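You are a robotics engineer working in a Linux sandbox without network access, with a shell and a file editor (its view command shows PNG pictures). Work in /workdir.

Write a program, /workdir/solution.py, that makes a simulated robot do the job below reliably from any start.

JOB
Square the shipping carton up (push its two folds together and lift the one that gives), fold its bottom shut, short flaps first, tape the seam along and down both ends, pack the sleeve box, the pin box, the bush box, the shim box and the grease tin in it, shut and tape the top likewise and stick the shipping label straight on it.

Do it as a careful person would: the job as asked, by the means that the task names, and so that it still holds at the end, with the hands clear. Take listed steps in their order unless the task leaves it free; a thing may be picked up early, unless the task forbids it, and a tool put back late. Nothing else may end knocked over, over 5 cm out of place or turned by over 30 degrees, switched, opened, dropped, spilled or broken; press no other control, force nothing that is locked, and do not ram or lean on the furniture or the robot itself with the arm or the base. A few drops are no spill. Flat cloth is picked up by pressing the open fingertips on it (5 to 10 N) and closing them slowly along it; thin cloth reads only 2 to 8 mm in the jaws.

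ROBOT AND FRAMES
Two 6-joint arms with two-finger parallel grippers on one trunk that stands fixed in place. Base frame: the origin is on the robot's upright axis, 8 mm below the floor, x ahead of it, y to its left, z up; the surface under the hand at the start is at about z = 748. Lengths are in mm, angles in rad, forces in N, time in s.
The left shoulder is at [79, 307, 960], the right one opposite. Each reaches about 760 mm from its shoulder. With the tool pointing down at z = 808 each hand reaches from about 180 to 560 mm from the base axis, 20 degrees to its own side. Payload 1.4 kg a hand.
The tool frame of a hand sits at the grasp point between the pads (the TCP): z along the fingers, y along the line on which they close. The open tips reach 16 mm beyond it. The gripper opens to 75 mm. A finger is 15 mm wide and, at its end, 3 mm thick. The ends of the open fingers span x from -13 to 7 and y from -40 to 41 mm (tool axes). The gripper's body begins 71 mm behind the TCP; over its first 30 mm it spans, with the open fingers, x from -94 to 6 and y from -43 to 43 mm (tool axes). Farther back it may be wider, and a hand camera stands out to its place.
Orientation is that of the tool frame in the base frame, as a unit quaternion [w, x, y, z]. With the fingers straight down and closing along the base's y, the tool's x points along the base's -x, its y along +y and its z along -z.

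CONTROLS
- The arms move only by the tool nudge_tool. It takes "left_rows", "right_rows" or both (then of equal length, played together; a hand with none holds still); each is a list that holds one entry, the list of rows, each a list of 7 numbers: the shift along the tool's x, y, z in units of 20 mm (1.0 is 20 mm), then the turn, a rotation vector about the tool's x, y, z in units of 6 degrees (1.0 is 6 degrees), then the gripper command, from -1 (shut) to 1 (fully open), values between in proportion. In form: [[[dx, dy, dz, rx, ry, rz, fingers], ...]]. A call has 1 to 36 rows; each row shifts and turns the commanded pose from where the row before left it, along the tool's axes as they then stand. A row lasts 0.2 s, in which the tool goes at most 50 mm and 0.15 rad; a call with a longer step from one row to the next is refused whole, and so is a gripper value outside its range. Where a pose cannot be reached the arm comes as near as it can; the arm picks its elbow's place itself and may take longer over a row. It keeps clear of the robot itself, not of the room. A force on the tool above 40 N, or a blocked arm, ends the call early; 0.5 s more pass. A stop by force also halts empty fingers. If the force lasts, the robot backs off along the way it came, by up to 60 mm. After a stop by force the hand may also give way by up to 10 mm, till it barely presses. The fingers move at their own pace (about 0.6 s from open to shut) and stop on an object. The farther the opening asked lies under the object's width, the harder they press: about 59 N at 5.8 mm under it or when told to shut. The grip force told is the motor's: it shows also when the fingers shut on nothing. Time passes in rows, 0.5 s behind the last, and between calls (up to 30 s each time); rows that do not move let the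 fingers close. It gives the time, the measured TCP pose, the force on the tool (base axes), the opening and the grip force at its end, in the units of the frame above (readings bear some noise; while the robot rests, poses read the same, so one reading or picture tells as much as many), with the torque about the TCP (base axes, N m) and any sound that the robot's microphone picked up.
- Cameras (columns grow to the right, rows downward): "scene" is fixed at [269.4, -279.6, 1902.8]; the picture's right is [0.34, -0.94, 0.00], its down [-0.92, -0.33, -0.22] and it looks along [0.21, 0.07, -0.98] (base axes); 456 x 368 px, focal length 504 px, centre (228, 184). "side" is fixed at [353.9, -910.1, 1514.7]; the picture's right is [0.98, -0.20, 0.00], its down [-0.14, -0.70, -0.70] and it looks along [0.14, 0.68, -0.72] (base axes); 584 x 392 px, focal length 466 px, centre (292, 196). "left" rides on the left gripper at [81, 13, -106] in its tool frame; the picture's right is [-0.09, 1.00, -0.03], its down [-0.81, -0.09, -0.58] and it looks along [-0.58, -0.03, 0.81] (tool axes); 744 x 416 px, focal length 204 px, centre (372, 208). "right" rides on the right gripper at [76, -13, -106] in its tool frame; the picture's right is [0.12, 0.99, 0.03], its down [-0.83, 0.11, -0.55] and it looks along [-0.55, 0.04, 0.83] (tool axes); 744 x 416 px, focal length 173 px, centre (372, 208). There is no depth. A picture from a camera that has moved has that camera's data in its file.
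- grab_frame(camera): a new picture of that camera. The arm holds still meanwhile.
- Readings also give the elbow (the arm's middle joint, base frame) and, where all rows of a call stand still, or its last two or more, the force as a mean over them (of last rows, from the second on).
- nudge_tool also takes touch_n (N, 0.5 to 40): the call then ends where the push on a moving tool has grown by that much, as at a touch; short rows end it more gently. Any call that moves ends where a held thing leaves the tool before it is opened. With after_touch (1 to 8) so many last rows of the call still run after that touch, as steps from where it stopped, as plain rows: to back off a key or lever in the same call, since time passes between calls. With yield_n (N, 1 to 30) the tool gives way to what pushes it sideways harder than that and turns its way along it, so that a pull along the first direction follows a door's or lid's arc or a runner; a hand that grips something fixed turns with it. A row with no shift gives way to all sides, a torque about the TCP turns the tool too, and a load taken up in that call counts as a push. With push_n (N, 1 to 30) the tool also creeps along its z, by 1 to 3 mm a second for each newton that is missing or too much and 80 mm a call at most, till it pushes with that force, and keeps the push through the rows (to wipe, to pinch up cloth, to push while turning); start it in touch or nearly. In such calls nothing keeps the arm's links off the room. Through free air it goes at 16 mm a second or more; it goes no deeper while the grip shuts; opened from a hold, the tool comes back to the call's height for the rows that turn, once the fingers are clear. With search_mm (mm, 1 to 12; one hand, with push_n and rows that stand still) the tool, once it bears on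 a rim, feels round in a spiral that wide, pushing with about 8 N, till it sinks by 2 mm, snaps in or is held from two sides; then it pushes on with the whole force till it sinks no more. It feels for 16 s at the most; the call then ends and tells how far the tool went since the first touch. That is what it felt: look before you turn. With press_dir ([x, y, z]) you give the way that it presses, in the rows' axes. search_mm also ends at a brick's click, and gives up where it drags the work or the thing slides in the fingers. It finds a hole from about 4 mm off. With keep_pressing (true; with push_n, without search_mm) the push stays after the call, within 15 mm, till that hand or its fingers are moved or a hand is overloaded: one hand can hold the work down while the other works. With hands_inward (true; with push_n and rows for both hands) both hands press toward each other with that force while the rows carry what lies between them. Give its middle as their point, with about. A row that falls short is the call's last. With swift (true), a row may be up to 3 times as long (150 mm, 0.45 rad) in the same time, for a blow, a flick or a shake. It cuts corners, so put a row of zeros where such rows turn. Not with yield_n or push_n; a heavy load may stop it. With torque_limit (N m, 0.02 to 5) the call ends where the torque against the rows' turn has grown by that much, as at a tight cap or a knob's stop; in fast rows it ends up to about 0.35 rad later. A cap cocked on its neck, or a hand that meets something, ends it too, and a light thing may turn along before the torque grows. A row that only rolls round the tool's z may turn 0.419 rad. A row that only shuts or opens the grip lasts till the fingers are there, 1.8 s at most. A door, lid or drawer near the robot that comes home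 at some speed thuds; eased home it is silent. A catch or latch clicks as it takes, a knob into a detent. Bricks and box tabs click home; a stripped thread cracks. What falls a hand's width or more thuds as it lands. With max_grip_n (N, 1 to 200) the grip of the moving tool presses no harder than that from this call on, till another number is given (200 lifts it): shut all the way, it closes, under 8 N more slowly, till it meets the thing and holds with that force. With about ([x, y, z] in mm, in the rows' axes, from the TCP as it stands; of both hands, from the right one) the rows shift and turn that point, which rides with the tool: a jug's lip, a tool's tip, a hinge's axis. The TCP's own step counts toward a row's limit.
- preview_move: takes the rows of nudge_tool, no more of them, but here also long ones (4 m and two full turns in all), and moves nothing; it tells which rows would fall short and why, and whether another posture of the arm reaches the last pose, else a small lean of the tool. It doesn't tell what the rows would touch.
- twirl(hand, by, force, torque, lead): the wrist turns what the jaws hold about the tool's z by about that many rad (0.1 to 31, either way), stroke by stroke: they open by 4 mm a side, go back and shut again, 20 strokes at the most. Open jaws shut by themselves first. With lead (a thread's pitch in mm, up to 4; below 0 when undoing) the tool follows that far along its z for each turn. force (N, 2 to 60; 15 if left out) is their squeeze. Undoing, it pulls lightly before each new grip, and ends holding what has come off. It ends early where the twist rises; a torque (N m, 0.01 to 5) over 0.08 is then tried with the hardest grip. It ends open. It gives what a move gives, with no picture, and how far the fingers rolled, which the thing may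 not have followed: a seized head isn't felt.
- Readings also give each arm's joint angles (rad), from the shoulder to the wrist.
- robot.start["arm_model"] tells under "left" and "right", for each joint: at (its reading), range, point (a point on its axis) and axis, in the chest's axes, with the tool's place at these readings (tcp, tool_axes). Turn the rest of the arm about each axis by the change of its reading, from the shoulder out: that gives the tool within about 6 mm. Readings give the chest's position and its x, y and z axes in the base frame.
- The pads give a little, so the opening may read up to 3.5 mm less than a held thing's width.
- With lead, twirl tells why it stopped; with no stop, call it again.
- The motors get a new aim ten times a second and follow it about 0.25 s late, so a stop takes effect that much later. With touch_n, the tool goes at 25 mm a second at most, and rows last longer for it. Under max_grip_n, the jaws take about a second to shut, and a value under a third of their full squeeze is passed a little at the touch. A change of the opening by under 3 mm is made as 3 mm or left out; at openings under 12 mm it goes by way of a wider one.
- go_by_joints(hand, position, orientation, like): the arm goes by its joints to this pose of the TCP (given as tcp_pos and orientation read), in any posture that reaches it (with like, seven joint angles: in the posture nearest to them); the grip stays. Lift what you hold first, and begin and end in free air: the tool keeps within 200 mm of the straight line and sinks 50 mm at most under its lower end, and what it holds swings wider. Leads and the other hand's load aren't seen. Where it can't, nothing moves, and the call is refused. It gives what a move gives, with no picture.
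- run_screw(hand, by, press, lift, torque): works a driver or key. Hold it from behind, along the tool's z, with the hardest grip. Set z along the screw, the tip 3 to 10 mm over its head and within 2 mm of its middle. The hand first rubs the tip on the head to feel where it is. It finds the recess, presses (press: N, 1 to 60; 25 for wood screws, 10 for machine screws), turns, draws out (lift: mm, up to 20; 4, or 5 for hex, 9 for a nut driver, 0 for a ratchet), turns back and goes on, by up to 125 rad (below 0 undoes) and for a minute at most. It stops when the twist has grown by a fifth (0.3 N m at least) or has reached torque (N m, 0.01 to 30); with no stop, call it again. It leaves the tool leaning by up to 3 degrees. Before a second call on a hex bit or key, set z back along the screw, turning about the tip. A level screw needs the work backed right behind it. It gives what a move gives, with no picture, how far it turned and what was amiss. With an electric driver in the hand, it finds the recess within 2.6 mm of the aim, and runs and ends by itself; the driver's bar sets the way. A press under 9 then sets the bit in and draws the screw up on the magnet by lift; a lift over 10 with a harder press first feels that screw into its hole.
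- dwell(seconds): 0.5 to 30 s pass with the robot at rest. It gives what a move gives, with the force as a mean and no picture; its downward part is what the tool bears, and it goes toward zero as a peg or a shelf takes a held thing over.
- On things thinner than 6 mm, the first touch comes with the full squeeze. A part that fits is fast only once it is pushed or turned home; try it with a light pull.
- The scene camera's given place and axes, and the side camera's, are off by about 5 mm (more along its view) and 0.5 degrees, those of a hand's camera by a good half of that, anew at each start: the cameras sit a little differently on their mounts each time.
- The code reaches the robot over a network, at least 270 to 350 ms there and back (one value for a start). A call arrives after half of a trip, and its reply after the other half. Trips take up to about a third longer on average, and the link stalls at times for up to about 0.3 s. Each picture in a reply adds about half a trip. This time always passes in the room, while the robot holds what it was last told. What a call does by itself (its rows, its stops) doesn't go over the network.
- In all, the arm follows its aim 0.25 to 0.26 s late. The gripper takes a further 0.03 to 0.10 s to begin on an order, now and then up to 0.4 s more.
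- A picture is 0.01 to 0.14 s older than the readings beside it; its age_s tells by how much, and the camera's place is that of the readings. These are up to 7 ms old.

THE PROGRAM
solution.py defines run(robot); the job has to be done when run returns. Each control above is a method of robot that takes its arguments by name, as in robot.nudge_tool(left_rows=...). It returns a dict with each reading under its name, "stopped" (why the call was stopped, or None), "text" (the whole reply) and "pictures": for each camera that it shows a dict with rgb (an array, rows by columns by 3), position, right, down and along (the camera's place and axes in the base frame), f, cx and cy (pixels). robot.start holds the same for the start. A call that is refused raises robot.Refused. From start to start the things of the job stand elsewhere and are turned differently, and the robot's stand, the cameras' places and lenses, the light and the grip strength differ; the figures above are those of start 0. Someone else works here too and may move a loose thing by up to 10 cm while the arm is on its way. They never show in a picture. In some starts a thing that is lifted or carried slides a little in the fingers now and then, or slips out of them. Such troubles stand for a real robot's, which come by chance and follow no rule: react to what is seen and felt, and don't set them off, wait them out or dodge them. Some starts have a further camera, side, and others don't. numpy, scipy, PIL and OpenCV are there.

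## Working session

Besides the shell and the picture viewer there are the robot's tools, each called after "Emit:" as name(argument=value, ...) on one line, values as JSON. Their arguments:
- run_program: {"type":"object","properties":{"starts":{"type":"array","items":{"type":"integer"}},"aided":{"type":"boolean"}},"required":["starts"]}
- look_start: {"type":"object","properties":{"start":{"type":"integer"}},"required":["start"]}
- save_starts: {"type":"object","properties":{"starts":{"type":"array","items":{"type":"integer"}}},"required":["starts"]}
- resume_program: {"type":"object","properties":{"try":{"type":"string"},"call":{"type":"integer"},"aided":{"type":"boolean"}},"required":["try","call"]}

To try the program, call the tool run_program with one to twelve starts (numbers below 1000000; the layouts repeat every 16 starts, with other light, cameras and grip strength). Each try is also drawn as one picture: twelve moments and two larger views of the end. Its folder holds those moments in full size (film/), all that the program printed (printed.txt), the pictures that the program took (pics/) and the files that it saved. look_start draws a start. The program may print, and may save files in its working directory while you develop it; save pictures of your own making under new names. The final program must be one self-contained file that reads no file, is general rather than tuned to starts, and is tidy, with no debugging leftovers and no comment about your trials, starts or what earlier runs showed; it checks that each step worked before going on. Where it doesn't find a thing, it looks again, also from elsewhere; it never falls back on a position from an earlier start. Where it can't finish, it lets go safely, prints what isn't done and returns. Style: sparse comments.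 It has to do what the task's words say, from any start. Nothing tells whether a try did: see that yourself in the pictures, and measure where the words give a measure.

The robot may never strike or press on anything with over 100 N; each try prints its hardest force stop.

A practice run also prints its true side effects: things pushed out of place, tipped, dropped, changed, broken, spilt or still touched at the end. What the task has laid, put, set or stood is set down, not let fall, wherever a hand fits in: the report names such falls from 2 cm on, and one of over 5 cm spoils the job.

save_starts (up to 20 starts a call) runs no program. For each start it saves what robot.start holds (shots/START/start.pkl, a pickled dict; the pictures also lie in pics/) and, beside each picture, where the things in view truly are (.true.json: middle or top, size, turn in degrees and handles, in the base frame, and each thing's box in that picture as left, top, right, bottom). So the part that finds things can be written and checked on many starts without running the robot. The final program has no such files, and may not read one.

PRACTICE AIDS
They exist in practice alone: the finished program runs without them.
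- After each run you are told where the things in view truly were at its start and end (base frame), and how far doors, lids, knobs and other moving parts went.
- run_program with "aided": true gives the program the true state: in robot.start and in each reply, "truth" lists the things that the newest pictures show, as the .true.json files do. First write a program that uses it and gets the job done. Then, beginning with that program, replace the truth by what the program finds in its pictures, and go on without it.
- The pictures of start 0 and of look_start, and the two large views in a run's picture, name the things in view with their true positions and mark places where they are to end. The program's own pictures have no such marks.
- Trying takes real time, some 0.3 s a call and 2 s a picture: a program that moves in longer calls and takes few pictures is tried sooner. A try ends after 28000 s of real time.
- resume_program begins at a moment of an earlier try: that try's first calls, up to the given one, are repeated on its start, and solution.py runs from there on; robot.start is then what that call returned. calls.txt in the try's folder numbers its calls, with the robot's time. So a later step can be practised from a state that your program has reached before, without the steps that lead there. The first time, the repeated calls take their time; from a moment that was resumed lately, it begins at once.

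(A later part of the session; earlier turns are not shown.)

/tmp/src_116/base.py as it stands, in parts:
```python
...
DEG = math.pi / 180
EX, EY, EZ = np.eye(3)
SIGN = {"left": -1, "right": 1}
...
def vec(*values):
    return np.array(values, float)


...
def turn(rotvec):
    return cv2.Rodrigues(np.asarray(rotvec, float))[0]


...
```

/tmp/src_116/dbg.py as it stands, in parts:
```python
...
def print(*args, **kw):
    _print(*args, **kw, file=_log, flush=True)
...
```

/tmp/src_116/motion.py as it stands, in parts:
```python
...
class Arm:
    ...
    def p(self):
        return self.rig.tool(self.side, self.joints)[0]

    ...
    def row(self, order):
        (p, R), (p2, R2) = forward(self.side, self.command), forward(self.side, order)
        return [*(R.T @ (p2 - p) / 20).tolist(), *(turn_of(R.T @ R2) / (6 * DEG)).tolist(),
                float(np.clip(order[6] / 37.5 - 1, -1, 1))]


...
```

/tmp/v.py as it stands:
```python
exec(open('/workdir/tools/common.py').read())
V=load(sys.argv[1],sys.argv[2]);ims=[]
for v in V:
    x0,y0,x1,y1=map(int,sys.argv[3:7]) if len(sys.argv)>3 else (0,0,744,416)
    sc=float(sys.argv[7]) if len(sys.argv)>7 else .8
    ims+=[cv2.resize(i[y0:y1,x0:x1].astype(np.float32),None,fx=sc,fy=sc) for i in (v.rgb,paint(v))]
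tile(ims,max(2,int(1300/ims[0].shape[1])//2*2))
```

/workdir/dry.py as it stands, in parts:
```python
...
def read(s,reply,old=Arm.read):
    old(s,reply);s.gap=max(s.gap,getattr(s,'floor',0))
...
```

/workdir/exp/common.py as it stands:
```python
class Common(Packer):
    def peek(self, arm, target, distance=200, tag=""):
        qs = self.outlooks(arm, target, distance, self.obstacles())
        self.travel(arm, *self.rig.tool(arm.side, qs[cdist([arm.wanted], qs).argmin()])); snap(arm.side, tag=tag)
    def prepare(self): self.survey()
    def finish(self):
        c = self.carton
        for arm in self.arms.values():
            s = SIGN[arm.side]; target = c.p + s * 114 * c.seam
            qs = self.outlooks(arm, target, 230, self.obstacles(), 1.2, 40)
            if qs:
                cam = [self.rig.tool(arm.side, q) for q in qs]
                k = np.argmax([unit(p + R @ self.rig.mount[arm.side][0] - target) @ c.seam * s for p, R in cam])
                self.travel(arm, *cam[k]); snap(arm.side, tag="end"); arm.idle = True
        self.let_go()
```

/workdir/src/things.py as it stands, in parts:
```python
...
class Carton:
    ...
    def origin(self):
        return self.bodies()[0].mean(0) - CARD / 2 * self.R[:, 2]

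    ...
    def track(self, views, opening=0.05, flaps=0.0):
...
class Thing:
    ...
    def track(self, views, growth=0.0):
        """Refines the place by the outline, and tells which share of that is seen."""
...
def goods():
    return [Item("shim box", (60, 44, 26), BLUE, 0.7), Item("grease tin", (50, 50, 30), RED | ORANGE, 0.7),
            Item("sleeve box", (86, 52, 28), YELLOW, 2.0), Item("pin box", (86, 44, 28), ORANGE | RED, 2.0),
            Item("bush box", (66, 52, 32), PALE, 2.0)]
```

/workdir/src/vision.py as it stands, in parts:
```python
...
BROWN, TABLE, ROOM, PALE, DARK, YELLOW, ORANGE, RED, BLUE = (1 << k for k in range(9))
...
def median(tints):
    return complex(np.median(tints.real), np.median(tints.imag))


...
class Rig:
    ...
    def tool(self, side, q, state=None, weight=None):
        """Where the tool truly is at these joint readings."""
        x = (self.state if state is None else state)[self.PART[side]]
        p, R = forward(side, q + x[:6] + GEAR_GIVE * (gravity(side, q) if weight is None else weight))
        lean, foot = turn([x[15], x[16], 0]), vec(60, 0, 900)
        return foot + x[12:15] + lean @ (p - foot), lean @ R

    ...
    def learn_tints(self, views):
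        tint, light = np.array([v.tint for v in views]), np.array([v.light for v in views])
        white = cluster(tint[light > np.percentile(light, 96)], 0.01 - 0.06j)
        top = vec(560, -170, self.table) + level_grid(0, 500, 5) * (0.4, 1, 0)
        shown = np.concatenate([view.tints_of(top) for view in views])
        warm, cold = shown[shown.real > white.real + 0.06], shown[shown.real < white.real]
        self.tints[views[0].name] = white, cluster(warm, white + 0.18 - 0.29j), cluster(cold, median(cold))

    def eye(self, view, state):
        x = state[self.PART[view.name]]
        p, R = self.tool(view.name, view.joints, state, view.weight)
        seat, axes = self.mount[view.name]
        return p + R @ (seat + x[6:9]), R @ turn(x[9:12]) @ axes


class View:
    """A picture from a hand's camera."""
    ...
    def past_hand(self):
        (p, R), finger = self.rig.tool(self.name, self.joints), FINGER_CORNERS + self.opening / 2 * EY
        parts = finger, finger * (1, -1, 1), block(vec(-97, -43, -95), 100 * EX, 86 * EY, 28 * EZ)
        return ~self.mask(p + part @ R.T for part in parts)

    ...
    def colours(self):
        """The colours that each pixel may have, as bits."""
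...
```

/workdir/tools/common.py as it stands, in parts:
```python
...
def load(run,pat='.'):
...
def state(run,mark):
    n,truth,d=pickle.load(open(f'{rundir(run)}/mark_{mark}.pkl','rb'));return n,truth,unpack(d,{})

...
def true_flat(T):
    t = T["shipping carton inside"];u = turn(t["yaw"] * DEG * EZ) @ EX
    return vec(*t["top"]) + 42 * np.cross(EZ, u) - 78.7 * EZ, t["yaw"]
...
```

```bash
cd /workdir && cat tools/tr.py; python3 tools/tr.py 119:236 530 556 bush -l 2>&1 | cut -c1-200; ls runs/119_start236/d | awk -F_ '$1>515 && $1<560'
```

```text
#!/usr/bin/env python3
"""tr.py RUN:START FROM TO [names...] : per call tool lag, push, gap and truths"""
exec(open('/workdir/tools/common.py').read())
r,st=sys.argv[1].split(':');d=f'/workdir/runs/{int(r):03d}_start{st}'
J=state(sys.argv[1],sorted(glob.glob(d+'/mark_*'),key=os.path.getmtime)[-1].split('mark_')[1][:-4])[2]
f=open(d+'/trace.pkl','rb');I=lambda v:str(np.round(v).astype(int).tolist()).replace(' ','')
while True:
    try: n,arms,tr=pickle.load(f)
    except EOFError: break
    if not int(sys.argv[2])<=n<=int(sys.argv[3]): continue
    o=[]
    for s,(q,w,push,gap) in arms.items():
        if '-'+s[0] in sys.argv: continue
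        p=J.rig.tool(s,q)[0];o.append(f"{s[0]}{I(p)} lag{I(p-J.rig.tool(s,w)[0])}"+(f" F{I(push)}" if push.any() else '')+f" g{gap:.1f}")
    for nm in sys.argv[4:]:
        t=[v for k,v in tr.items() if k.endswith(nm)]
        if t: t=t[0];o.append(f"{nm}:{I(t.get('centre',t.get('top')))} {t.get('now',t.get('yaw')):.0f}/{t.get('tilt','')}")
    print(n,*o)
530 r[371,91,796] lag[-2,-4,-6] g75.0
531 r[370,92,774] lag[-2,-4,-4] g75.0
532 r[369,91,771] lag[-3,-5,-8] g75.0
533 r[374,97,779] lag[2,2,1] g75.0
534 r[369,90,769] lag[-3,-6,-9] g75.0
535 r[371,92,774] lag[-1,-3,-4] g75.0
536 r[373,95,778] lag[1,-1,-1] g54.7
537 r[372,93,797] lag[0,-3,-6] g54.7
538 r[377,-128,968] lag[-1,-4,-5] g54.7
539 r[377,-128,968] lag[-1,-4,-5] g54.7
541 r[375,-127,968] lag[-2,-3,-5] g54.7
542 r[377,-126,973] lag[-1,-2,0] g54.7
543 r[384,-128,854] lag[6,-10,-2] g54.7
544 r[382,-124,854] lag[4,-5,-2] g54.7
545 r[381,-124,854] lag[3,-5,-2] g54.7
546 r[381,-124,854] lag[3,-5,-2] g54.7
547 r[381,-124,854] lag[3,-5,-2] g54.7
548 r[379,-118,826] lag[1,0,1] g54.7
549 r[379,-117,821] lag[1,1,8] g54.7
550 r[379,-117,820] lag[1,2,7] g54.7
551 r[378,-117,822] lag[-1,-1,2] g54.7
552 r[372,-111,822] lag[-6,6,1] g62.7
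553 r[371,-112,860] lag[-8,5,-2] g62.7
554 r[371,-127,972] lag[-6,-3,-1] g62.7
556 r[371,-128,972] lag[-7,-3,-1] g62.7
0525_right.pkl
0540_right.pkl
0555_right.pkl
0557_left.pkl
```

```bash
cd /workdir && python3 tools/tr.py 119:236 522 556 "bush box" "carton inside" "left top flap" -l 2>&1 | cut -c1-200; python3 /tmp/v.py 119:236 '05(25|40|55)_right'
```

```text
522 r[403,-186,966] lag[-4,-2,-2] g60.2 bush box:[387,95,757] -32/0 carton inside:[421,-176,747] -61/ left top flap:[367,-82,872] -0/
523 r[403,-186,966] lag[-4,-2,-2] g60.2 bush box:[387,95,757] -32/0 carton inside:[421,-176,747] -61/ left top flap:[367,-82,872] -0/
524 r[379,86,822] lag[-5,-2,-6] g75.0 bush box:[387,95,757] -32/0 carton inside:[421,-176,747] -61/ left top flap:[367,-82,872] -0/
526 r[369,93,796] lag[-3,-3,-7] g75.0 bush box:[387,95,757] -32/0 carton inside:[421,-176,747] -61/ left top flap:[367,-82,872] -0/
527 r[370,92,796] lag[-2,-4,-6] g75.0 bush box:[387,95,757] -32/0 carton inside:[421,-176,747] -61/ left top flap:[367,-82,872] -0/
528 r[373,96,804] lag[1,0,2] g75.0 bush box:[387,95,757] -32/0 carton inside:[421,-176,747] -61/ left top flap:[367,-82,872] -0/
529 r[370,91,794] lag[-2,-5,-8] g75.0 bush box:[387,95,757] -32/0 carton inside:[421,-176,747] -61/ left top flap:[367,-82,872] -0/
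530 r[371,91,796] lag[-2,-4,-6] g75.0 bush box:[387,95,757] -32/0 carton inside:[421,-176,747] -61/ left top flap:[367,-82,872] -0/
531 r[370,92,774] lag[-2,-4,-4] g75.0 bush box:[387,95,757] -32/0 carton inside:[421,-176,747] -61/ left top flap:[367,-82,872] -0/
532 r[369,91,771] lag[-3,-5,-8] g75.0 bush box:[387,95,757] -32/0 carton inside:[421,-176,747] -61/ left top flap:[367,-82,872] -0/
533 r[374,97,779] lag[2,2,1] g75.0 bush box:[387,95,757] -32/0 carton inside:[421,-176,747] -61/ left top flap:[367,-82,872] -0/
534 r[369,90,769] lag[-3,-6,-9] g75.0 bush box:[387,95,757] -32/0 carton inside:[421,-176,747] -61/ left top flap:[367,-82,872] -0/
535 r[371,92,774] lag[-1,-3,-4] g75.0 bush box:[387,95,757] -32/0 carton inside:[421,-176,747] -61/ left top flap:[367,-82,872] -0/
536 r[373,95,778] lag[1,-1,-1] g54.7 bush box:[386,93,757] -32/0 carton inside:[421,-176,747] -61/ left top flap:[367,-82,872] -0/
537 r[372,93,797] lag[0,-3,-6] g54.7 bush box:[385,91,775] -32/1 carton inside:[421,-176,747] -61/ left top flap:[367,-82,872] -0/
538 r[377,-128,968] lag[-1,-4,-5] g54.7 bush box:[384,-114,948] 120/4 carton inside:[421,-176,747] -61/ left top flap:[367,-82,872] -0/
539 r[377,-128,968] lag[-1,-4,-5] g54.7 bush box:[384,-114,948] 120/4 carton inside:[421,-176,747] -61/ left top flap:[367,-82,872] -0/
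541 r[375,-127,968] lag[-2,-3,-5] g54.7 bush box:[383,-114,947] 120/4 carton inside:[421,-176,747] -61/ left top flap:[367,-82,872] -0/
542 r[377,-126,973] lag[-1,-2,0] g54.7 bush box:[384,-112,952] 120/5 carton inside:[421,-176,747] -61/ left top flap:[367,-82,872] -0/
543 r[384,-128,854] lag[6,-10,-2] g54.7 bush box:[390,-116,842] 119/33 carton inside:[421,-176,747] -61/ left top flap:[366,-79,872] -4/
544 r[382,-124,854] lag[4,-5,-2] g54.7 bush box:[387,-111,842] 120/33 carton inside:[415,-174,747] -62/ left top flap:[364,-75,872] -3/
545 r[381,-124,854] lag[3,-5,-2] g54.7 bush box:[387,-111,841] 119/33 carton inside:[415,-173,747] -62/ left top flap:[364,-75,872] -3/
546 r[381,-124,854] lag[3,-5,-2] g54.7 bush box:[387,-111,841] 119/33 carton inside:[415,-173,747] -62/ left top flap:[364,-75,872] -3/
547 r[381,-124,854] lag[3,-5,-2] g54.7 bush box:[387,-111,841] 119/33 carton inside:[415,-173,747] -62/ left top flap:[364,-75,872] -3/
548 r[379,-118,826] lag[1,0,1] g54.7 bush box:[385,-106,818] 120/50 carton inside:[414,-172,747] -63/ left top flap:[364,-75,872] -2/
549 r[379,-117,821] lag[1,1,8] g54.7 bush box:[384,-105,815] 120/56 carton inside:[414,-172,747] -63/ left top flap:[364,-75,872] -2/
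550 r[379,-117,820] lag[1,2,7] g54.7 bush box:[384,-105,815] 120/56 carton inside:[414,-172,747] -63/ left top flap:[364,-75,872] -2/
551 r[378,-117,822] lag[-1,-1,2] g54.7 bush box:[384,-105,815] 120/56 carton inside:[414,-172,747] -63/ left top flap:[364,-75,872] -2/
552 r[372,-111,822] lag[-6,6,1] g62.7 bush box:[384,-105,815] 120/55 carton inside:[414,-172,747] -63/ left top flap:[364,-75,872] -2/
553 r[371,-112,860] lag[-8,5,-2] g62.7 bush box:[384,-105,815] 120/55 carton inside:[414,-172,747] -63/ left top flap:[364,-75,872] -2/
554 r[371,-127,972] lag[-6,-3,-1] g62.7 bush box:[384,-105,815] 120/55 carton inside:[414,-172,747] -63/ left top flap:[364,-75,872] -2/
556 r[371,-128,972] lag[-7,-3,-1] g62.7 bush box:[384,-105,815] 120/55 carton inside:[414,-172,747] -63/ left top flap:[364,-75,872] -2/
```

View /workdir/v/m.png

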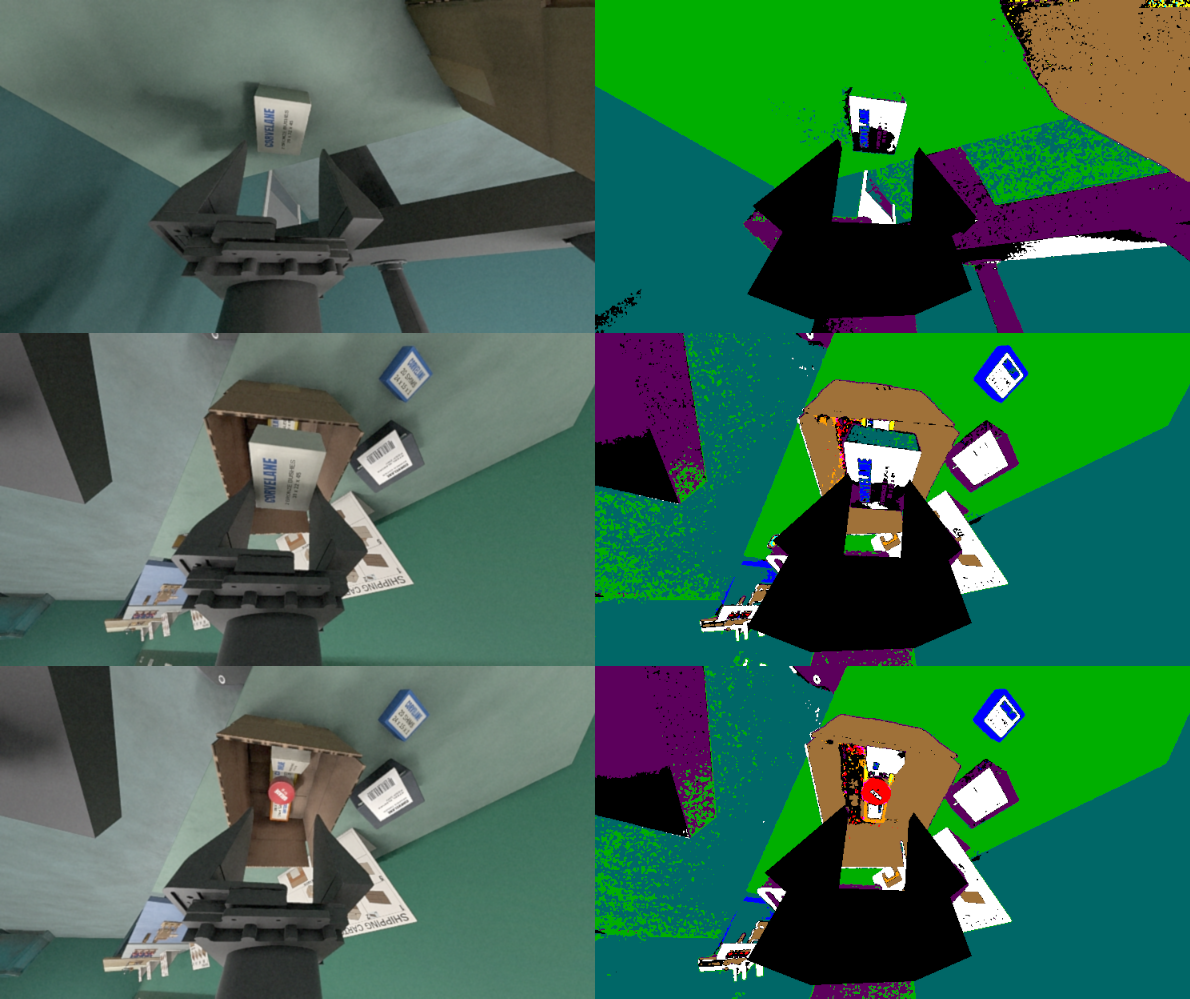

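```bash
cd /workdir && sed -n 95,275p src/vision.py
```

```text
        self.weight = gravity(name, self.joints)
        self.p, self.R = rig.eye(self, rig.state)

    def mask(self, bodies):
        filled = np.zeros(self.light.shape, np.uint8)
        for body in bodies:
            cv2.fillConvexPoly(filled, cv2.convexHull(np.rint(self.project(body)).astype(np.int32)), 1)
        return filled > 0

    def past_hand(self):
        (p, R), finger = self.rig.tool(self.name, self.joints), FINGER_CORNERS + self.opening / 2 * EY
        parts = finger, finger * (1, -1, 1), block(vec(-97, -43, -95), 100 * EX, 86 * EY, 28 * EZ)
        return ~self.mask(p + part @ R.T for part in parts)

    def tints_of(self, points):
        pixels = self.project(points)
        index = tuple(np.rint(pixels[self.shows(pixels)]).astype(int).T[::-1])
        return self.tint[index][self.past_hand()[index] * self.light[index] > 30]

    def colours(self):
        """The colours that each pixel may have, as bits."""
        white, card, table = self.rig.tints[self.name]
        step, tint = abs(card - white), self.tint - white
        hue, strength, lit = np.angle(tint, deg=True), np.abs(tint) / min(step, 0.18 + step / 2), self.light > 22
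        green = (np.abs(self.tint - table) < np.minimum(0.36 * step, np.abs(tint))) & lit
        usual = np.median(self.light[green] if green.mean() > 0.02 else self.light)
        shaded = np.minimum(np.abs(tint - 1.15 * (card - white) - 0.7 * (table - white)),
                            np.abs(tint - 1.55 * (card - white)))
        brown = (np.abs(self.tint - card) < 0.5 * step) | (shaded < 0.4 * step) & (self.light < 0.8 * usual)
        cream = (strength > 0.85) & (self.light > 1.25 * usual) & (np.angle(tint / (card - white)) < -0.2)
        tests = [brown & lit, green, (tint.real < -0.33 * step) & lit | green,
                 (strength < 0.42) & (self.light > usual) & ~green,
                 (strength < 0.8) & (self.light < 0.75 * usual) & ~green,
                 (np.abs(hue + 84) < 19) & ((strength > 1.55) | cream), (np.abs(hue + 44) < 25) & (strength > 1.7),
                 (np.abs(hue + 1) < 32) & (strength > 1.2) & ~brown, (np.abs(hue - 135) < 27) & (strength > 1)]
        return sum(test.astype(np.uint16) << k for k, test in enumerate(tests)) * self.past_hand()

    def colours_at(self, pixels):
        index = np.clip(np.rint(pixels), 0, np.array(self.light.shape[::-1]) - 1).astype(int)
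        return self.colours[index[..., 1], index[..., 0]] * self.shows(pixels, 0)

    def project(self, points):
        d = (points - self.p) @ self.R
        return d[..., :2] / np.maximum(d[..., 2:], 5) * self.f + self.centre

    def shows(self, pixels, border=2):
        return ((pixels >= border) & (pixels < np.array(self.rgb.shape[1::-1]) - 1 - border)).all(-1)

    def sample(self, pixels):
        pixels = pixels.astype(np.float32)
        return cv2.remap(self.rgb, pixels[..., 0], pixels[..., 1], cv2.INTER_LINEAR, borderMode=cv2.BORDER_CONSTANT)


def level_grid(centre, reach, cell):
    steps = np.arange(-(reach // cell), reach // cell + 1) * cell
    return centre + steps[None, :, None] * EX + steps[:, None, None] * EY


def evidence(views, points, inside, outside, doubt=1):
    """From 1 where the views show these points in one kind of colour, to -1 for the other."""
    colours = np.array([view.colours_at(view.project(points)) for view in views])
    pro = (colours & inside > 0).sum(0)
    contra = doubt * ((colours & outside > 0) & (colours & inside == 0)).sum(0)
    return ((pro - contra) / (pro + contra + 0.3)).astype(np.float32)


def match(field, grid, bodies, yaws, allowed=True):
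    """The score, place and yaw at which the bodies' footprint stands out best from a field on a level grid."""
    cell = grid[0, 1, 0] - grid[0, 0, 0]
    half = int(max(np.linalg.norm(body[:, :2], axis=1).max() for body in bodies) / cell) + 5
    results = []
    for yaw in yaws:
        inner = np.zeros((2 * half + 1,) * 2, np.uint8)
        for body in bodies:
            corners = np.rint((body @ turn(yaw * EZ).T)[:, :2] / cell + half)
            cv2.fillConvexPoly(inner, cv2.convexHull(corners.astype(np.int32)), 1)
        ring = cv2.dilate(inner, np.ones((7, 7), np.uint8)) - inner
        scores = cv2.filter2D(field, -1, (2 * inner / inner.sum() - ring / ring.sum()) / 3,
                              borderType=cv2.BORDER_CONSTANT)
        best = np.unravel_index(np.where(allowed, scores, -1).argmax(), scores.shape)
        results.append((scores[best], *grid[best][:2], yaw))
    return max(results)


def outline(view, bodies, spacing=5):
    """Points on the common outline of convex bodies: two corners, the share between them and the normal."""
    found, hulls, first = [], [], 0
    for body in bodies:
        pixels = view.project(body)
        depth = (body - view.p) @ view.R[:, 2]
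        a = cv2.convexHull(pixels.astype(np.float32), returnPoints=False)[:, 0]
        b = np.roll(a, -1)
        length = np.linalg.norm(pixels[b] - pixels[a], axis=1) + 1e-9
        normals = (pixels[b] - pixels[a])[:, ::-1] * (1, -1) / length[:, None]
        hulls.append((normals, (normals * pixels[a]).sum(1)))
        for i, j, count, normal in zip(a, b, np.minimum(length / spacing + 0.5, 40).astype(int), normals):
            if min(depth[i], depth[j]) > 5:
                found += [(first + i, first + j, (k + 0.5) / count, *normal) for k in range(count)]
        first += len(body)
    found = np.array(found).reshape(-1, 5)
    pixels = view.project(between(np.vstack(bodies), found)) + vec(0.05, 5)[:, None, None] * found[:, 3:]
    keep = view.shows(pixels[0], 3)
    for normals, distances in hulls:
        keep &= (pixels @ normals.T - distances).max(2).min(0) > 0
    return found[keep]


def between(corners, marks):
    a, b = corners[..., marks[:, 0].astype(int), :], corners[..., marks[:, 1].astype(int), :]
    return a + marks[:, 2:3] * (b - a)


def find_edges(view, pixels, normals, reach, rim):
    """How far along each normal the nearest fitting edge lies, and whether there is one."""
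    steps = np.arange(-math.ceil(reach) - 3, math.ceil(reach) + 3.1, 0.5)
    lines = pixels[:, None] + steps[:, None] * normals[:, None]
    colours, kinds = view.sample(lines), view.colours_at(lines)
    inner, outer = colours[:, :-12], colours[:, 12:]
    slope = ((colours[:, 4:-8] - colours[:, 8:-4]) * (inner - outer)).sum(2)
    slope /= np.linalg.norm(inner - outer, axis=2) + 1
    peak = (kinds[:, 1:-13] & rim[0] > 0) & (kinds[:, 13:-1] & rim[1] > 0) & (kinds[:, 13:-1] & rim[0] == 0)
    peak &= (slope[:, 1:-1] >= slope[:, :-2]) & (slope[:, 1:-1] > slope[:, 2:])
    best = (peak * slope[:, 1:-1] / (1 + (steps[7:-7] / reach) ** 2)).argmax(1)
    rows = np.arange(len(pixels))
    before, top, after = (slope[rows, best + k] for k in range(3))
    return steps[best + 7] + 0.25 * (before - after) / np.minimum(before - 2 * top + after, -1e-3), peak[rows, best]


def fit(views, shape, guess, spread, rim, reaches, learn=False):
    """Fits the parameters of a shape, and with learn the rig's, to its outline; gives them and the share seen."""
    rig, guess = views[0].rig, np.asarray(guess, float)
    size, fixed = len(guess), len(rig.state)
    start = np.r_[rig.state, guess, np.zeros(6 * len(views))]
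    prior = np.diag(np.r_[np.full(fixed, 1e-3), spread, VIEW_SLACK * len(views)] ** -2.0)
    if learn:
        prior[:fixed, :fixed] = rig.weight
    x, own = start.copy(), slice(fixed, fixed + size)
    for reach in reaches:
        table = x[fixed - 1] * EZ
        bodies = [body + table for body in shape(x[own])]
        corners = np.vstack(bodies)
        motion = np.array([0 * corners + EZ] + [(np.vstack(shape(x[own] + d)) + table - corners) / 1e-4
                                                for d in 1e-4 * np.eye(size)])
        systems, seen, expected = [], 0, 1
        for k, view in enumerate(views):
            free = fixed + size + 6 * k + np.arange(6)
            part = np.arange(fixed)[rig.PART[view.name] if learn else slice(0)]
            p, R = rig.eye(view, x)
            nudged = [rig.eye(view, x[:fixed] + 1e-5 * (np.arange(fixed) == i)) for i in part]
            twists = np.reshape([np.r_[p2 - p, (R2 @ R.T)[(2, 0, 1), (1, 2, 0)]] for p2, R2 in nudged], (-1, 6)) / 1e-5
            view.p, view.R = p + x[free[:3]], turn(x[free[3:]]) @ R
            marks = outline(view, bodies)
            if not len(marks):
                continue
            pixels = view.project(between(corners, marks))
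            sides = view.colours_at(pixels + vec(-3, 3)[:, None, None] * marks[:, 3:])
            expected += 0.2 * len(marks) + 0.8 * (sides & (rim[0] | rim[1]) > 0).all(0).sum()
            miss, found = find_edges(view, pixels, marks[:, 3:], reach, rim)
            marks, miss = marks[found], miss[found]
            seen += np.sum(np.abs(miss) < 1.2)
            arm = between(corners, marks) - view.p
            d = arm @ view.R
            pull = np.c_[marks[:, 3:], -(marks[:, 3:] * d[:, :2]).sum(1) / d[:, 2]] * view.f / d[:, 2:] @ view.R.T
            by_eye = -np.c_[pull, np.cross(arm, pull)]
            J = np.c_[by_eye @ twists.T, (between(motion, marks) * pull).sum(2).T, by_eye]
            systems.append((np.r_[part, fixed - 1:fixed + size, free], J, miss))
        step = np.zeros(len(x))
        for scale in (reach, reach / 2, reach / 4, reach / 5):
            H, g = prior.copy(), prior @ (start - x)
            for index, J, miss in systems:
                weight = 1 / (1 + ((miss - J @ step[index]) / scale) ** 2) / max(0.7, reach / 5) ** 2
                H[np.ix_(index, index)] += J.T * weight @ J
                g[index] += J.T @ (weight * miss)
            step = np.linalg.solve(H, g)
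        x += step
    if learn:
        rig.state, rig.weight = x[:fixed], np.linalg.inv(np.linalg.inv(H)[:fixed, :fixed])
    for view in views:
        view.p, view.R = rig.eye(view, rig.state)
    return x[own], seen / expected
```

```bash
cd /workdir && cat tools/common.py; cat /tmp/v.py; ls tools
```

```text
exec(open('/workdir/src/base.py').read());exec(open('/workdir/src/motion.py').read());exec(open('/workdir/src/vision.py').read());exec(open('/workdir/src/plan.py').read())
import glob,pickle,sys,json,time,os
np.set_printoptions(precision=1,suppress=True,linewidth=200)
exec('T=3.7\n'+'def frame_of'+open('/workdir/tools/fit0.py').read().split('def frame_of')[1].split('if __name__')[0])
note=print
class Bot: pass
def start(i):
    b=Bot();b.last=pickle.load(open(f'/workdir/shots/{i}/start.pkl','rb'));b.joints=lambda s:np.delete(vec(*b.last[s+'_joint angles']),2)
    b.truth=list({t['name']:t for f in glob.glob(f'/workdir/shots/{i}/pics/*.true.json') for t in json.load(open(f))['things']}.values())
    return b
def overlay(views,bodies,out='/workdir/v/m.png',cols=2,sc=1):
    ims=[]
    for v in views:
        o=cv2.resize(np.clip(v.rgb[:,:,::-1],0,255).astype(np.uint8),None,fx=sc,fy=sc)
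        m=outline(v,bodies)
        for x in v.project(between(np.vstack(bodies),m)): cv2.circle(o,tuple(np.round((x+.5)*sc-.5).astype(int)),1,(255,0,0),-1)
        ims.append(o)
    h=max(i.shape[0] for i in ims);w=max(i.shape[1] for i in ims)
    ims=[np.pad(i,((0,h-i.shape[0]),(0,w-i.shape[1]),(0,0))) for i in ims]
    while len(ims)%cols: ims.append(np.zeros_like(ims[0]))
    cv2.imwrite(out,np.vstack([np.hstack(ims[i:i+cols]) for i in range(0,len(ims),cols)]))
import re
for _f in ('things','sight','handle','job'):
    if os.path.exists(f'/workdir/src/{_f}.py'): exec(open(f'/workdir/src/{_f}.py').read())
def rundir(run):
    run=str(run)
    return sorted(glob.glob('/workdir/runs/*'),key=lambda s:int(os.path.basename(s).split('_')[0]))[-1] if run=='last' else glob.glob('/workdir/runs/%03d_*%s'%(int(run.split(':')[0]),'start'+run.split(':')[1] if ':' in run else ''))[0]
def load(run,pat='.'):
    out=[];gaps=[]
    if os.path.exists(rundir(run)+'/trace.pkl'):
        h=open(rundir(run)+'/trace.pkl','rb')
        while True:
            try: gaps.append(pickle.load(h)[:2])
            except EOFError: break
    for f in sorted(glob.glob(rundir(run)+'/d/*.pkl')):
        if not re.search(pat,os.path.basename(f)): continue
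        r=pickle.load(open(f,'rb'));rig=object.__new__(Rig);vars(rig).update(r['rig']);rig.tints=dict(getattr(rig,'tints',dict.fromkeys(Rig.PART,(0.01-0.06j,0.2-0.34j,-0.24-0.23j))))
        cam=next(iter(r['pictures']));v=View(rig,cam,r['pictures'][cam],([0]+[a[cam][3] for n,a in gaps if n<=int(os.path.basename(f)[:4]) and cam in a])[-1]);v.truth={t['name']:t for t in r['truth']};v.rig=rig;v.file=os.path.basename(f)[:-4];out.append(v)
    return out
def tile(ims,cols,out='/workdir/v/m.png',gamma=0.7):
    ims=[(255*(np.clip(i[:,:,::-1],0,255)/255)**gamma).astype(np.uint8) for i in ims]
    h=max(i.shape[0] for i in ims);w=max(i.shape[1] for i in ims)
    ims=[np.pad(i,((0,h-i.shape[0]),(0,w-i.shape[1]),(0,0))) for i in ims]
    while len(ims)%cols: ims.append(np.zeros_like(ims[0]))
    cv2.imwrite(out,np.vstack([np.hstack(ims[i:i+cols]) for i in range(0,len(ims),cols)]))
def ortho(v,o,R,x0,x1,y0,y1,sc,grid=20):
    X,Y=np.meshgrid(np.arange(x0,x1,1/sc),np.arange(y1,y0,-1/sc))
    im=v.sample(v.project(o+X[...,None]*R[:,0]+Y[...,None]*R[:,1])).astype(np.uint8)
    for x in range(-400,400,grid):
        for y in range(-400,400,grid): cv2.circle(im,(int((x-x0)*sc),int((y1-y)*sc)),2 if x%100==0 and y%100==0 else 1,(255,255,255) if x%100==0 or y==0 else (0,0,255),-1)
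    return im
def unpack(o, memo):
    if isinstance(o, dict) and "__cls__" in o:
        if id(o) not in memo:
            memo[id(o)] = x = object.__new__(globals().get(o["__cls__"],Bot))
            vars(x).update({k: unpack(v, memo) for k, v in o.items() if k != "__cls__"})
        return memo[id(o)]
    if isinstance(o, dict): return {k: unpack(v, memo) for k, v in o.items()}
    if isinstance(o, (list, tuple)): return type(o)(unpack(v, memo) for v in o)
    return o
def state(run,mark):
    n,truth,d=pickle.load(open(f'{rundir(run)}/mark_{mark}.pkl','rb'));return n,truth,unpack(d,{})

def paint(v):
    im=np.zeros(v.rgb.shape)
    for bit,c in ((ROOM,(0,70,70)),(DARK,(60,0,60)),(TABLE,(0,150,0)),(BROWN,(130,80,30)),(PALE,(255,255,255)),(YELLOW,(255,255,0)),(ORANGE,(255,130,0)),(RED,(255,0,0)),(BLUE,(0,0,255))): im[v.colours&bit>0]=c
    im[v.colours&(ORANGE|RED)==ORANGE|RED]=(255,0,255);im[v.colours&(ORANGE|YELLOW)==ORANGE|YELLOW]=(0,255,255)
    return im
def true_flat(T):
    t = T["shipping carton inside"];u = turn(t["yaw"] * DEG * EZ) @ EX
    return vec(*t["top"]) + 42 * np.cross(EZ, u) - 78.7 * EZ, t["yaw"]
def gauge(J,T):
    """errors of J's things against the truth, after a rigid fit"""
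    names={'label':'shipping label','tape gun':'red tape gun'}
    P=[(t,T[names.get(t.name,t.name)]) for t in J.standing if t is not J.carton and names.get(t.name,t.name) in T]
    a=np.array([complex(*(t.p+97*t.R[:,1]*(t.name=='leaflet'))[:2]) for t,_ in P]+[complex(*J.carton.origin()[:2])]);b=np.array([complex(*u['centre'][:2]) for _,u in P]+[complex(*true_flat(T)[0][:2])])
    w=np.abs(a-b)<40;r=((a-a[w].mean()).conj()*(b-b[w].mean()))[w].sum();r/=abs(r)
    e=(a-a[w].mean())*r+b[w].mean()-b
    return ' '.join(f"{t.name[:3]} {abs(x):.0f}/{0 if 'tin' in t.name else wrap(turn_of(t.R)[2]/DEG+np.angle(r,deg=True)-u['yaw'],360 if 'gun' in t.name else 180):.0f}"+(f"/{t.size[0]-u['size'][0]:.1f}" if hasattr(t,'size') else '') for (t,u),x in zip(P,e))+f' car {abs(e[-1]):.0f}'

def finalview(a,n,rig,gap=0):
    f=glob.glob(f'{rundir(a)}/pics/{n}_*.png')[0];pic=json.load(open(f[:-3]+'json'));pic['rgb']=cv2.imread(f)[:,:,::-1]
    return View(rig,f[:-4].split('_')[-1],pic,gap)
exec(open('/workdir/tools/common.py').read())
V=load(sys.argv[1],sys.argv[2]);ims=[]
for v in V:
    x0,y0,x1,y1=map(int,sys.argv[3:7]) if len(sys.argv)>3 else (0,0,744,416)
    sc=float(sys.argv[7]) if len(sys.argv)>7 else .8
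    ims+=[cv2.resize(i[y0:y1,x0:x1].astype(np.float32),None,fx=sc,fy=sc) for i in (v.rgb,paint(v))]
tile(ims,max(2,int(1300/ims[0].shape[1])//2*2))
bent.py
common.py
db.py
drift.py
drops.py
ed.py
ends.py
fit0.py
fit1.py
fr.py
fric.py
fuzz.py
hoverbench.py
inh.py
jl.py
lathemap.py
layouts.py
lint.py
maps.py
mkdb.py
moved.py
off.py
packmap.py
pics.py
refind.py
refind2.py
rewatch.py
rollmap.py
seatdata.py
seats.py
shorts.py
stubs.py
t1.py
t2.py
t3.py
t4.py
t5.py
tapemap.py
tf.py
tints.py
tintstats.py
tr.py
```

```bash
cd /workdir && cat tools/hoverbench.py; cat tools/seatdata.py | head -40; cat tools/seats.py | head -30; grep -n 'BROWN, ' src/vision.py src/base.py | head -3; du -sh runs; df -h /workdir | tail -1; ls -d runs/*/d | wc -l
```

```text
exec(open('/workdir/tools/common.py').read())
src=open('/workdir/src/vision.py').read()
import textwrap
base=textwrap.dedent(src[src.index('    def colours(self):'):src.index('    def colours_at')])
def variant(*subs):
    s=base
    for a,b in subs: assert a in s,a;s=s.replace(a,b)
    g=dict(globals());exec(s,g);return g['colours']
T=('np.abs(tint) / step, self','np.abs(tint) / min(step, 0.18 + step / 2), self')
Y=('(np.abs(hue + 84) < 19) & (strength > 1.55)','(np.abs(hue + 84) < 19) & ((strength > 1.55) | (strength > 0.85) & (self.light > 1.25 * usual) & (np.angle(tint / (card - white)) < -0.2))')
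VAR=[(variant(),0),(variant(T,Y),0),(variant(),BROWN),(variant(T,Y),BROWN)]
runs={}
for d in sorted(glob.glob('/workdir/runs/*/mark_prepare.pkl')):
    r,s=d.split('/')[-2].split('_start')
    if int(r)>=86 and len(glob.glob(os.path.dirname(d)+'/d/*.pkl'))>=26: runs[s]=f'{int(r)}:{s}'
out=[]
for a in list(runs.values())[int(sys.argv[1])::2]:
    n,T0,J=state(a,'prepare');V=load(a)
    for v in V: v.rig=J.rig;v.p,v.R=J.rig.eye(v,J.rig.state)
    for side in SIGN: J.rig.learn_tints([v for v in V[:6] if v.name==side])
    for v in V[26:]:
        for it in J.items:
            t,t0=v.truth.get(it.name),T0.get(it.name)
            tip=J.rig.tool(v.name,v.joints)[0]
            if not t or not t0 or np.linalg.norm(vec(*t['centre'])-t0['centre'])>1.5 or np.linalg.norm(tip-it.p-78*EZ)>25 or v.opening<it.width+10: continue
            row=[]
            for f,sh in VAR:
                v.__dict__['colours']=f(v);g=copy.copy(it);g.shaded=sh;s=g.track([v]);row.append((s,*(g.p-it.p)[:2]))
            out.append((a,v.file,it.name,row))
pickle.dump(out,open(f'/tmp/hov{sys.argv[1]}.pkl','wb'))
"""collects in-hand pictures of items with the true slide since the grip -> /tmp/seats.pkl"""
exec(open('/workdir/tools/common.py').read())
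out=[]
for f in sorted(glob.glob('/workdir/runs/*/mark_prepare.pkl')):
    d=os.path.dirname(f);a=os.path.basename(d).replace('_start',':')
    if int(a[:3])<89 or not os.path.exists(d+'/trace.pkl') or len(glob.glob(d+'/d/*'))<40: continue
    _,T0,J=state(a,'prepare')
    A=np.array([it.p+it.size[2]/2*EZ for it in J.items]+[J.carton.origin()]);B=np.array([T0[it.name]['centre'] for it in J.items]+[true_flat(T0)[0]])
    off=np.median(B-A,0)
    tr=[]
    with open(d+'/trace.pkl','rb') as h:
        while True:
            try: tr.append(pickle.load(h))
            except EOFError: break
    files={int(os.path.basename(x)[:4]):os.path.basename(x) for x in glob.glob(d+'/d/*.pkl')}
    for side in SIGN:
        held=None;truth=dict(T0);prev=0
        for n,arms,fresh in tr:
            truth.update(fresh)
            if side not in arms: continue
            q,_,_,gap=arms[side];p,R=J.rig.tool(side,q)
            if held and abs(gap-held[0].width)>5: held=None
            if not held and prev>gap+8:
                for it in J.items:
                    if abs(gap-it.width)<5 and np.linalg.norm(vec(*truth[it.name]['centre'])-off-p)<35:
                        held=it,(vec(*truth[it.name]["centre"])-off-p)@R,R,J.rig.tool(side,arms[side][1]),max(k for k in files if k<n),vec(*truth[it.name]["centre"])-off,truth[it.name]["yaw"]
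            prev=gap
            if held and n+1 in files and side in files[n+1]:
                it=held[0];t={x['name']:x for x in pickle.load(open(d+'/d/'+files[n+1],'rb'))['truth']}.get(it.name)
                if t: out.append(dict(a=a,n=n+1,name=it.name,scale=it.scale,first=held[1],R0=held[2],now=(vec(*t['centre'])-off-p)@R,tilt=t.get('tilt'),high=p[2]-J.rig.table,gap=gap,R=R,p=p,grip=held[3],hover=held[4],c=held[5],yaw=held[6]))
pickle.dump(out,open('/tmp/seats.pkl','wb'))
D=np.array([o['now']-o['first'] for o in out]);print(len(D),'mean',D.mean(0),'std',D.std(0),np.percentile(np.abs(D),[90,99,100],axis=0))
for o in out:
    if np.linalg.norm((o['now']-o['first'])[::2])>11: print(o['a'],o['n'],o['name'][:4],(o['now']-o['first']).round(),end=' | ')
exec(open('/workdir/tools/common.py').read())
note=lambda *a:0
def cases(runs):
    for run in runs:
        J=state(run,sorted(glob.glob(rundir(run)+'/mark_*'),key=os.path.getmtime)[-1].split('mark_')[1][:-4])[2]
        for v in load(run):
            if v.name not in SIGN: continue
            p,R=v.rig.tool(v.name,v.joints)
            for th in (J.gun,*J.items):
                t=v.truth.get('red tape gun' if th is J.gun else th.name)
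                if not t or t.get('tilt',0)>4: continue
                c=vec(*t['centre']);h=29 if th is J.gun else th.size[2]/2
                Rt=turn(t['yaw']*DEG*EZ)
                if c[2]-h-v.rig.table<15 or np.linalg.norm(c-p)>(65 if th is J.gun else 30): continue
                if th is J.gun and (p-c)@Rt[:,0]>0: Rt=Rt@turn(math.pi*EZ)
                if th is not J.gun and th.round: Rt=frame(EZ,cross(R[:,1],EZ))
                A=Rt.T@R
                if th is J.gun: hold=(HANDLE,A)
                else: hold=(((p-c+h*EZ)@Rt)*(1,0,1),A)
                yield run,v,th,p,R,hold
if __name__=='__main__':
    C=[c for c in cases(['095:41']) if c[1].file[:4] in('0548','0550')]
    ims=[]
    for run,v,th,p,R,hold in C:
        im=v.rgb.copy();b=[p+(th.scale*b-hold[0])@hold[1]@R.T for b in th.looks]
        for x in v.project(between(np.vstack(b),outline(v,b))): cv2.circle(im,tuple(np.round(x).astype(int)),1,(255,0,0),-1)
        ims+=[cv2.resize(i[110:330,240:500],None,fx=1.2,fy=1.2) for i in (im,paint(v))]
    tile(ims,4)
src/vision.py:4:BROWN, TABLE, ROOM, PALE, DARK, YELLOW, ORANGE, RED, BLUE = (1 << k for k in range(9))
12G	runs
/dev/vda        252G   14G   68G  17% /
155
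```

```bash
cd /workdir && cat > tools/hoverdata.py <<'EOF'
"""collects hover pictures of items with the true pose in the rig's frame -> /tmp/hovers.pkl"""
exec(open('/workdir/tools/common.py').read())
out=[]
for f in sorted(glob.glob('/workdir/runs/*/mark_prepare.pkl')):
    d=os.path.dirname(f);a=os.path.basename(d).replace('_start',':')
    if int(a[:3])<89 or not os.path.exists(d+'/trace.pkl') or len(glob.glob(d+'/d/*'))<40: continue
    _,T0,J=state(a,'prepare')
    A=np.array([complex(*it.p[:2]) for it in J.items]+[complex(*J.carton.origin()[:2])]);B=np.array([complex(*T0[it.name]['centre'][:2]) for it in J.items]+[complex(*true_flat(T0)[0][:2])])
    r=((B-B.mean()).conj()*(A-A.mean())).sum();r/=abs(r)
    V=load(a,'^00(0|1)');
    for v in V: v.rig=J.rig;v.p,v.R=J.rig.eye(v,J.rig.state)
    if int(a[:3])<117:
        V=load(a,'^00[0-2]')[:6]
        for v in V: v.rig=J.rig;v.p,v.R=J.rig.eye(v,J.rig.state)
        for side in SIGN: J.rig.learn_tints([v for v in V if v.name==side])
    tr=[]
    with open(d+'/trace.pkl','rb') as h:
        while True:
            try: tr.append(pickle.load(h))
            except EOFError: break
    files={int(os.path.basename(x)[:4]):os.path.basename(x) for x in glob.glob(d+'/d/*.pkl')};truth=dict(T0)
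    for n,arms,fresh in tr:
        truth.update(fresh)
        for side in SIGN:
            if side not in arms or n+1 not in files or side not in files[n+1]: continue
            q,_,_,gap=arms[side];p,R=J.rig.tool(side,q)
            for it in J.items:
                t=truth[it.name];c=(complex(*t['centre'][:2])-B.mean())*r+A.mean();P=vec(c.real,c.imag,J.rig.table)
                if np.linalg.norm(p-P-78*EZ)<25 and gap>it.width+10 and abs(t['centre'][2]-T0[it.name]['centre'][2])<2:
                    out.append(dict(a=a,n=n+1,name=it.name,scale=it.scale,p=P,yaw=t['yaw']*DEG+np.angle(r),tints=J.rig.tints,gap=gap,file=d+'/d/'+files[n+1]))
pickle.dump(out,open('/tmp/hovers.pkl','wb'));print(len(out))
EOF
export OMP_NUM_THREADS=1; time python3 tools/hoverdata.py; sed -n 1,95p src/vision.py | grep -n -A28 'def learn_tints'
```

```text
591
68:    def learn_tints(self, views):
69-        tint, light = np.array([v.tint for v in views]), np.array([v.light for v in views])
70-        white = cluster(tint[light > np.percentile(light, 96)], 0.01 - 0.06j)
71-        top = vec(560, -170, self.table) + level_grid(0, 500, 5) * (0.4, 1, 0)
72-        shown = np.concatenate([view.tints_of(top) for view in views])
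73-        warm, cold = shown[shown.real > white.real + 0.06], shown[shown.real < white.real]
74-        self.tints[views[0].name] = white, cluster(warm, white + 0.18 - 0.29j), cluster(cold, median(cold))
75-
76-    def eye(self, view, state):
77-        x = state[self.PART[view.name]]
78-        p, R = self.tool(view.name, view.joints, state, view.weight)
79-        seat, axes = self.mount[view.name]
80-        return p + R @ (seat + x[6:9]), R @ turn(x[9:12]) @ axes
81-
82-
83-class View:
84-    """A picture from a hand's camera."""
85-
86-    def __init__(self, rig, name, picture, opening):
87-        self.rig, self.name, self.opening = rig, name, opening
88-        self.f, self.centre = picture["f"], vec(picture["cx"] - 0.5, picture["cy"] - 0.5)
89-        self.rgb = cv2.GaussianBlur(np.asarray(picture["rgb"], np.float32), (0, 0), 0.7)
90-        red, green, blue = np.moveaxis(np.log(self.rgb + 6), 2, 0)
91-        self.tint, self.light = red - green + 1j * (blue - green), self.rgb.mean(2)
92-        (seat, axes), (eye, sight) = rig.mount[name], camera_pose(picture)
93-        R = sight @ axes.T
94-        self.joints = inverse(name, eye - R @ seat, R)
95-        self.weight = gravity(name, self.joints)
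real	0m22.930s
user	0m20.429s
sys	0m1.795s
```

```bash
cd /workdir && cat > tools/hoverbench.py <<'EOF'
exec(open('/workdir/tools/common.py').read())
GREY=512
def view_of(o):
    r=pickle.load(open(o['file'],'rb'));rig=object.__new__(Rig);vars(rig).update(r['rig']);rig.tints=o['tints'];cam=next(iter(r['pictures']))
    return View(rig,cam,r['pictures'][cam],o['gap'])
def grey(v,lo,st):
    white, card, table = v.rig.tints[v.name];step,tint=abs(card-white),v.tint-white
    strength=np.abs(tint)/min(step,0.18+step/2);green=v.colours&TABLE>0
    usual=np.median(v.light[green] if green.mean()>0.02 else v.light)
    return ((strength<st)&(v.light>lo*usual)&~green&v.past_hand()).astype(np.uint16)*GREY
if __name__=='__main__':
    O=pickle.load(open('/tmp/hovers.pkl','rb'))[int(sys.argv[1])::2];G={g.name:g for g in goods()};rng=np.random.default_rng(0);out=[]
    for o in O:
        v=view_of(o);c0=v.colours.copy();it=copy.copy(G[o['name']]);it.scale=o['scale'];it.p=o['p']+rng.normal(0,3,3)*(1,1,0);it.R=turn((o['yaw']+rng.normal(0,.04))*EZ);row=[]
        for lo,st in ((9,0),(0.75,0.42),(0.5,0.42),(0.5,0.6),(0.3,0.6)):
            v.__dict__['colours']=c0|grey(v,lo,st);g=copy.copy(it);g.shaded|=GREY;s=g.track([v]);row.append((s,*(g.p-o['p'])[:2]))
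        out.append((o,row))
    pickle.dump(out,open(f'/tmp/hov{sys.argv[1]}.pkl','wb'))
EOF
cat > /tmp/hs.py <<'EOF'
import pickle,numpy as np
np.set_printoptions(precision=2,suppress=True,linewidth=200)
R=sum((pickle.load(open(f'/tmp/hov{k}.pkl','rb')) for k in (0,1)),[])
for nm in sorted({o['name'] for o,_ in R}):
    A=np.array([r for o,r in R if o['name']==nm]);E=np.linalg.norm(A[:,:,1:],axis=2)
    print(nm[:5],len(A),'seen mean',A[:,:,0].mean(0),'min',A[:,:,0].min(0),'\n   err mean',E.mean(0),'max',E.max(0))
for o,r in R:
    r=np.array(r);E=np.linalg.norm(r[:,1:],axis=1)
    if E.max()>7: print(o['a'],o['n'],o['name'][:4],E.round(),r[:,0])
EOF
export OMP_NUM_THREADS=1; time (python3 tools/hoverbench.py 0 & python3 tools/hoverbench.py 1; wait); python3 /tmp/hs.py
```

```text
bush  127 seen mean [0.83 0.87 0.88 0.88 0.88] min [0.4  0.42 0.47 0.47 0.47] 
   err mean [2.59 2.5  2.49 2.48 2.47] max [15.8  15.74 15.74 15.74 15.74]
greas 125 seen mean [0.89 0.88 0.87 0.86 0.84] min [0.57 0.57 0.56 0.57 0.52] 
   err mean [2.57 2.56 2.56 2.56 2.56] max [10.34 10.34 10.34 10.36 10.36]
pin b 116 seen mean [0.89 0.89 0.89 0.87 0.86] min [0.26 0.23 0.21 0.19 0.19] 
   err mean [2.84 2.85 2.85 2.86 2.86] max [8.01 8.01 8.01 8.01 8.01]
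shim  97 seen mean [0.88 0.88 0.88 0.87 0.87] min [0.39 0.39 0.39 0.39 0.39] 
   err mean [2.53 2.52 2.52 2.52 2.52] max [7.34 7.34 7.34 6.99 6.99]
sleev 126 seen mean [0.92 0.91 0.91 0.9  0.9 ] min [0.51 0.51 0.5  0.49 0.49] 
   err mean [2.54 2.54 2.54 2.54 2.54] max [10.14 10.14 10.14 10.09 10.09]
092:43 475 pin  [8. 8. 8. 8. 8.] [0.98 0.98 0.98 0.98 0.98]
092:43 566 shim [7. 7. 7. 7. 7.] [0.86 0.86 0.86 0.85 0.85]
098:51 569 bush [11. 11. 11. 11. 11.] [0.96 0.98 0.98 0.98 0.98]
099:75 387 slee [7. 7. 7. 7. 7.] [0.85 0.85 0.85 0.85 0.85]
102:109 462 grea [ 9.  9.  9.  9. 10.] [0.77 0.77 0.77 0.68 0.71]
102:83 392 slee [9. 9. 9. 9. 9.] [0.95 0.95 0.95 0.94 0.94]
102:83 487 grea [10. 10. 10. 10. 10.] [0.89 0.89 0.89 0.76 0.71]
102:83 542 bush [11. 12. 12. 12. 12.] [0.7  0.96 0.96 0.96 0.96]
118:237 440 grea [7. 7. 7. 7. 7.] [0.88 0.81 0.81 0.81 0.74]
119:235 445 pin  [7. 7. 7. 7. 7.] [0.98 0.98 0.94 0.96 0.9 ]
119:236 525 bush [12.  1.  1.  2.  2.] [0.47 0.6  0.6  0.61 0.61]
119:241 458 bush [16. 16. 16. 16. 16.] [0.53 0.53 0.53 0.53 0.53]
098:61 447 grea [8. 8. 8. 8. 8.] [0.85 0.8  0.77 0.77 0.66]
101:83 402 slee [10. 10. 10. 10. 10.] [0.88 0.88 0.88 0.88 0.88]
101:83 488 grea [10. 10. 10. 10. 10.] [1.   0.98 0.98 0.9  0.86]
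101:86 414 grea [9. 9. 9. 9. 9.] [0.91 0.91 0.91 0.91 0.87]
118:236 517 bush [13. 13. 13. 13. 13.] [0.43 0.55 0.55 0.55 0.55]
119:240 657 bush [15. 15. 15. 15. 15.] [0.45 0.53 0.53 0.51 0.51]
real	0m19.074s
user	0m34.880s
sys	0m1.205s
```

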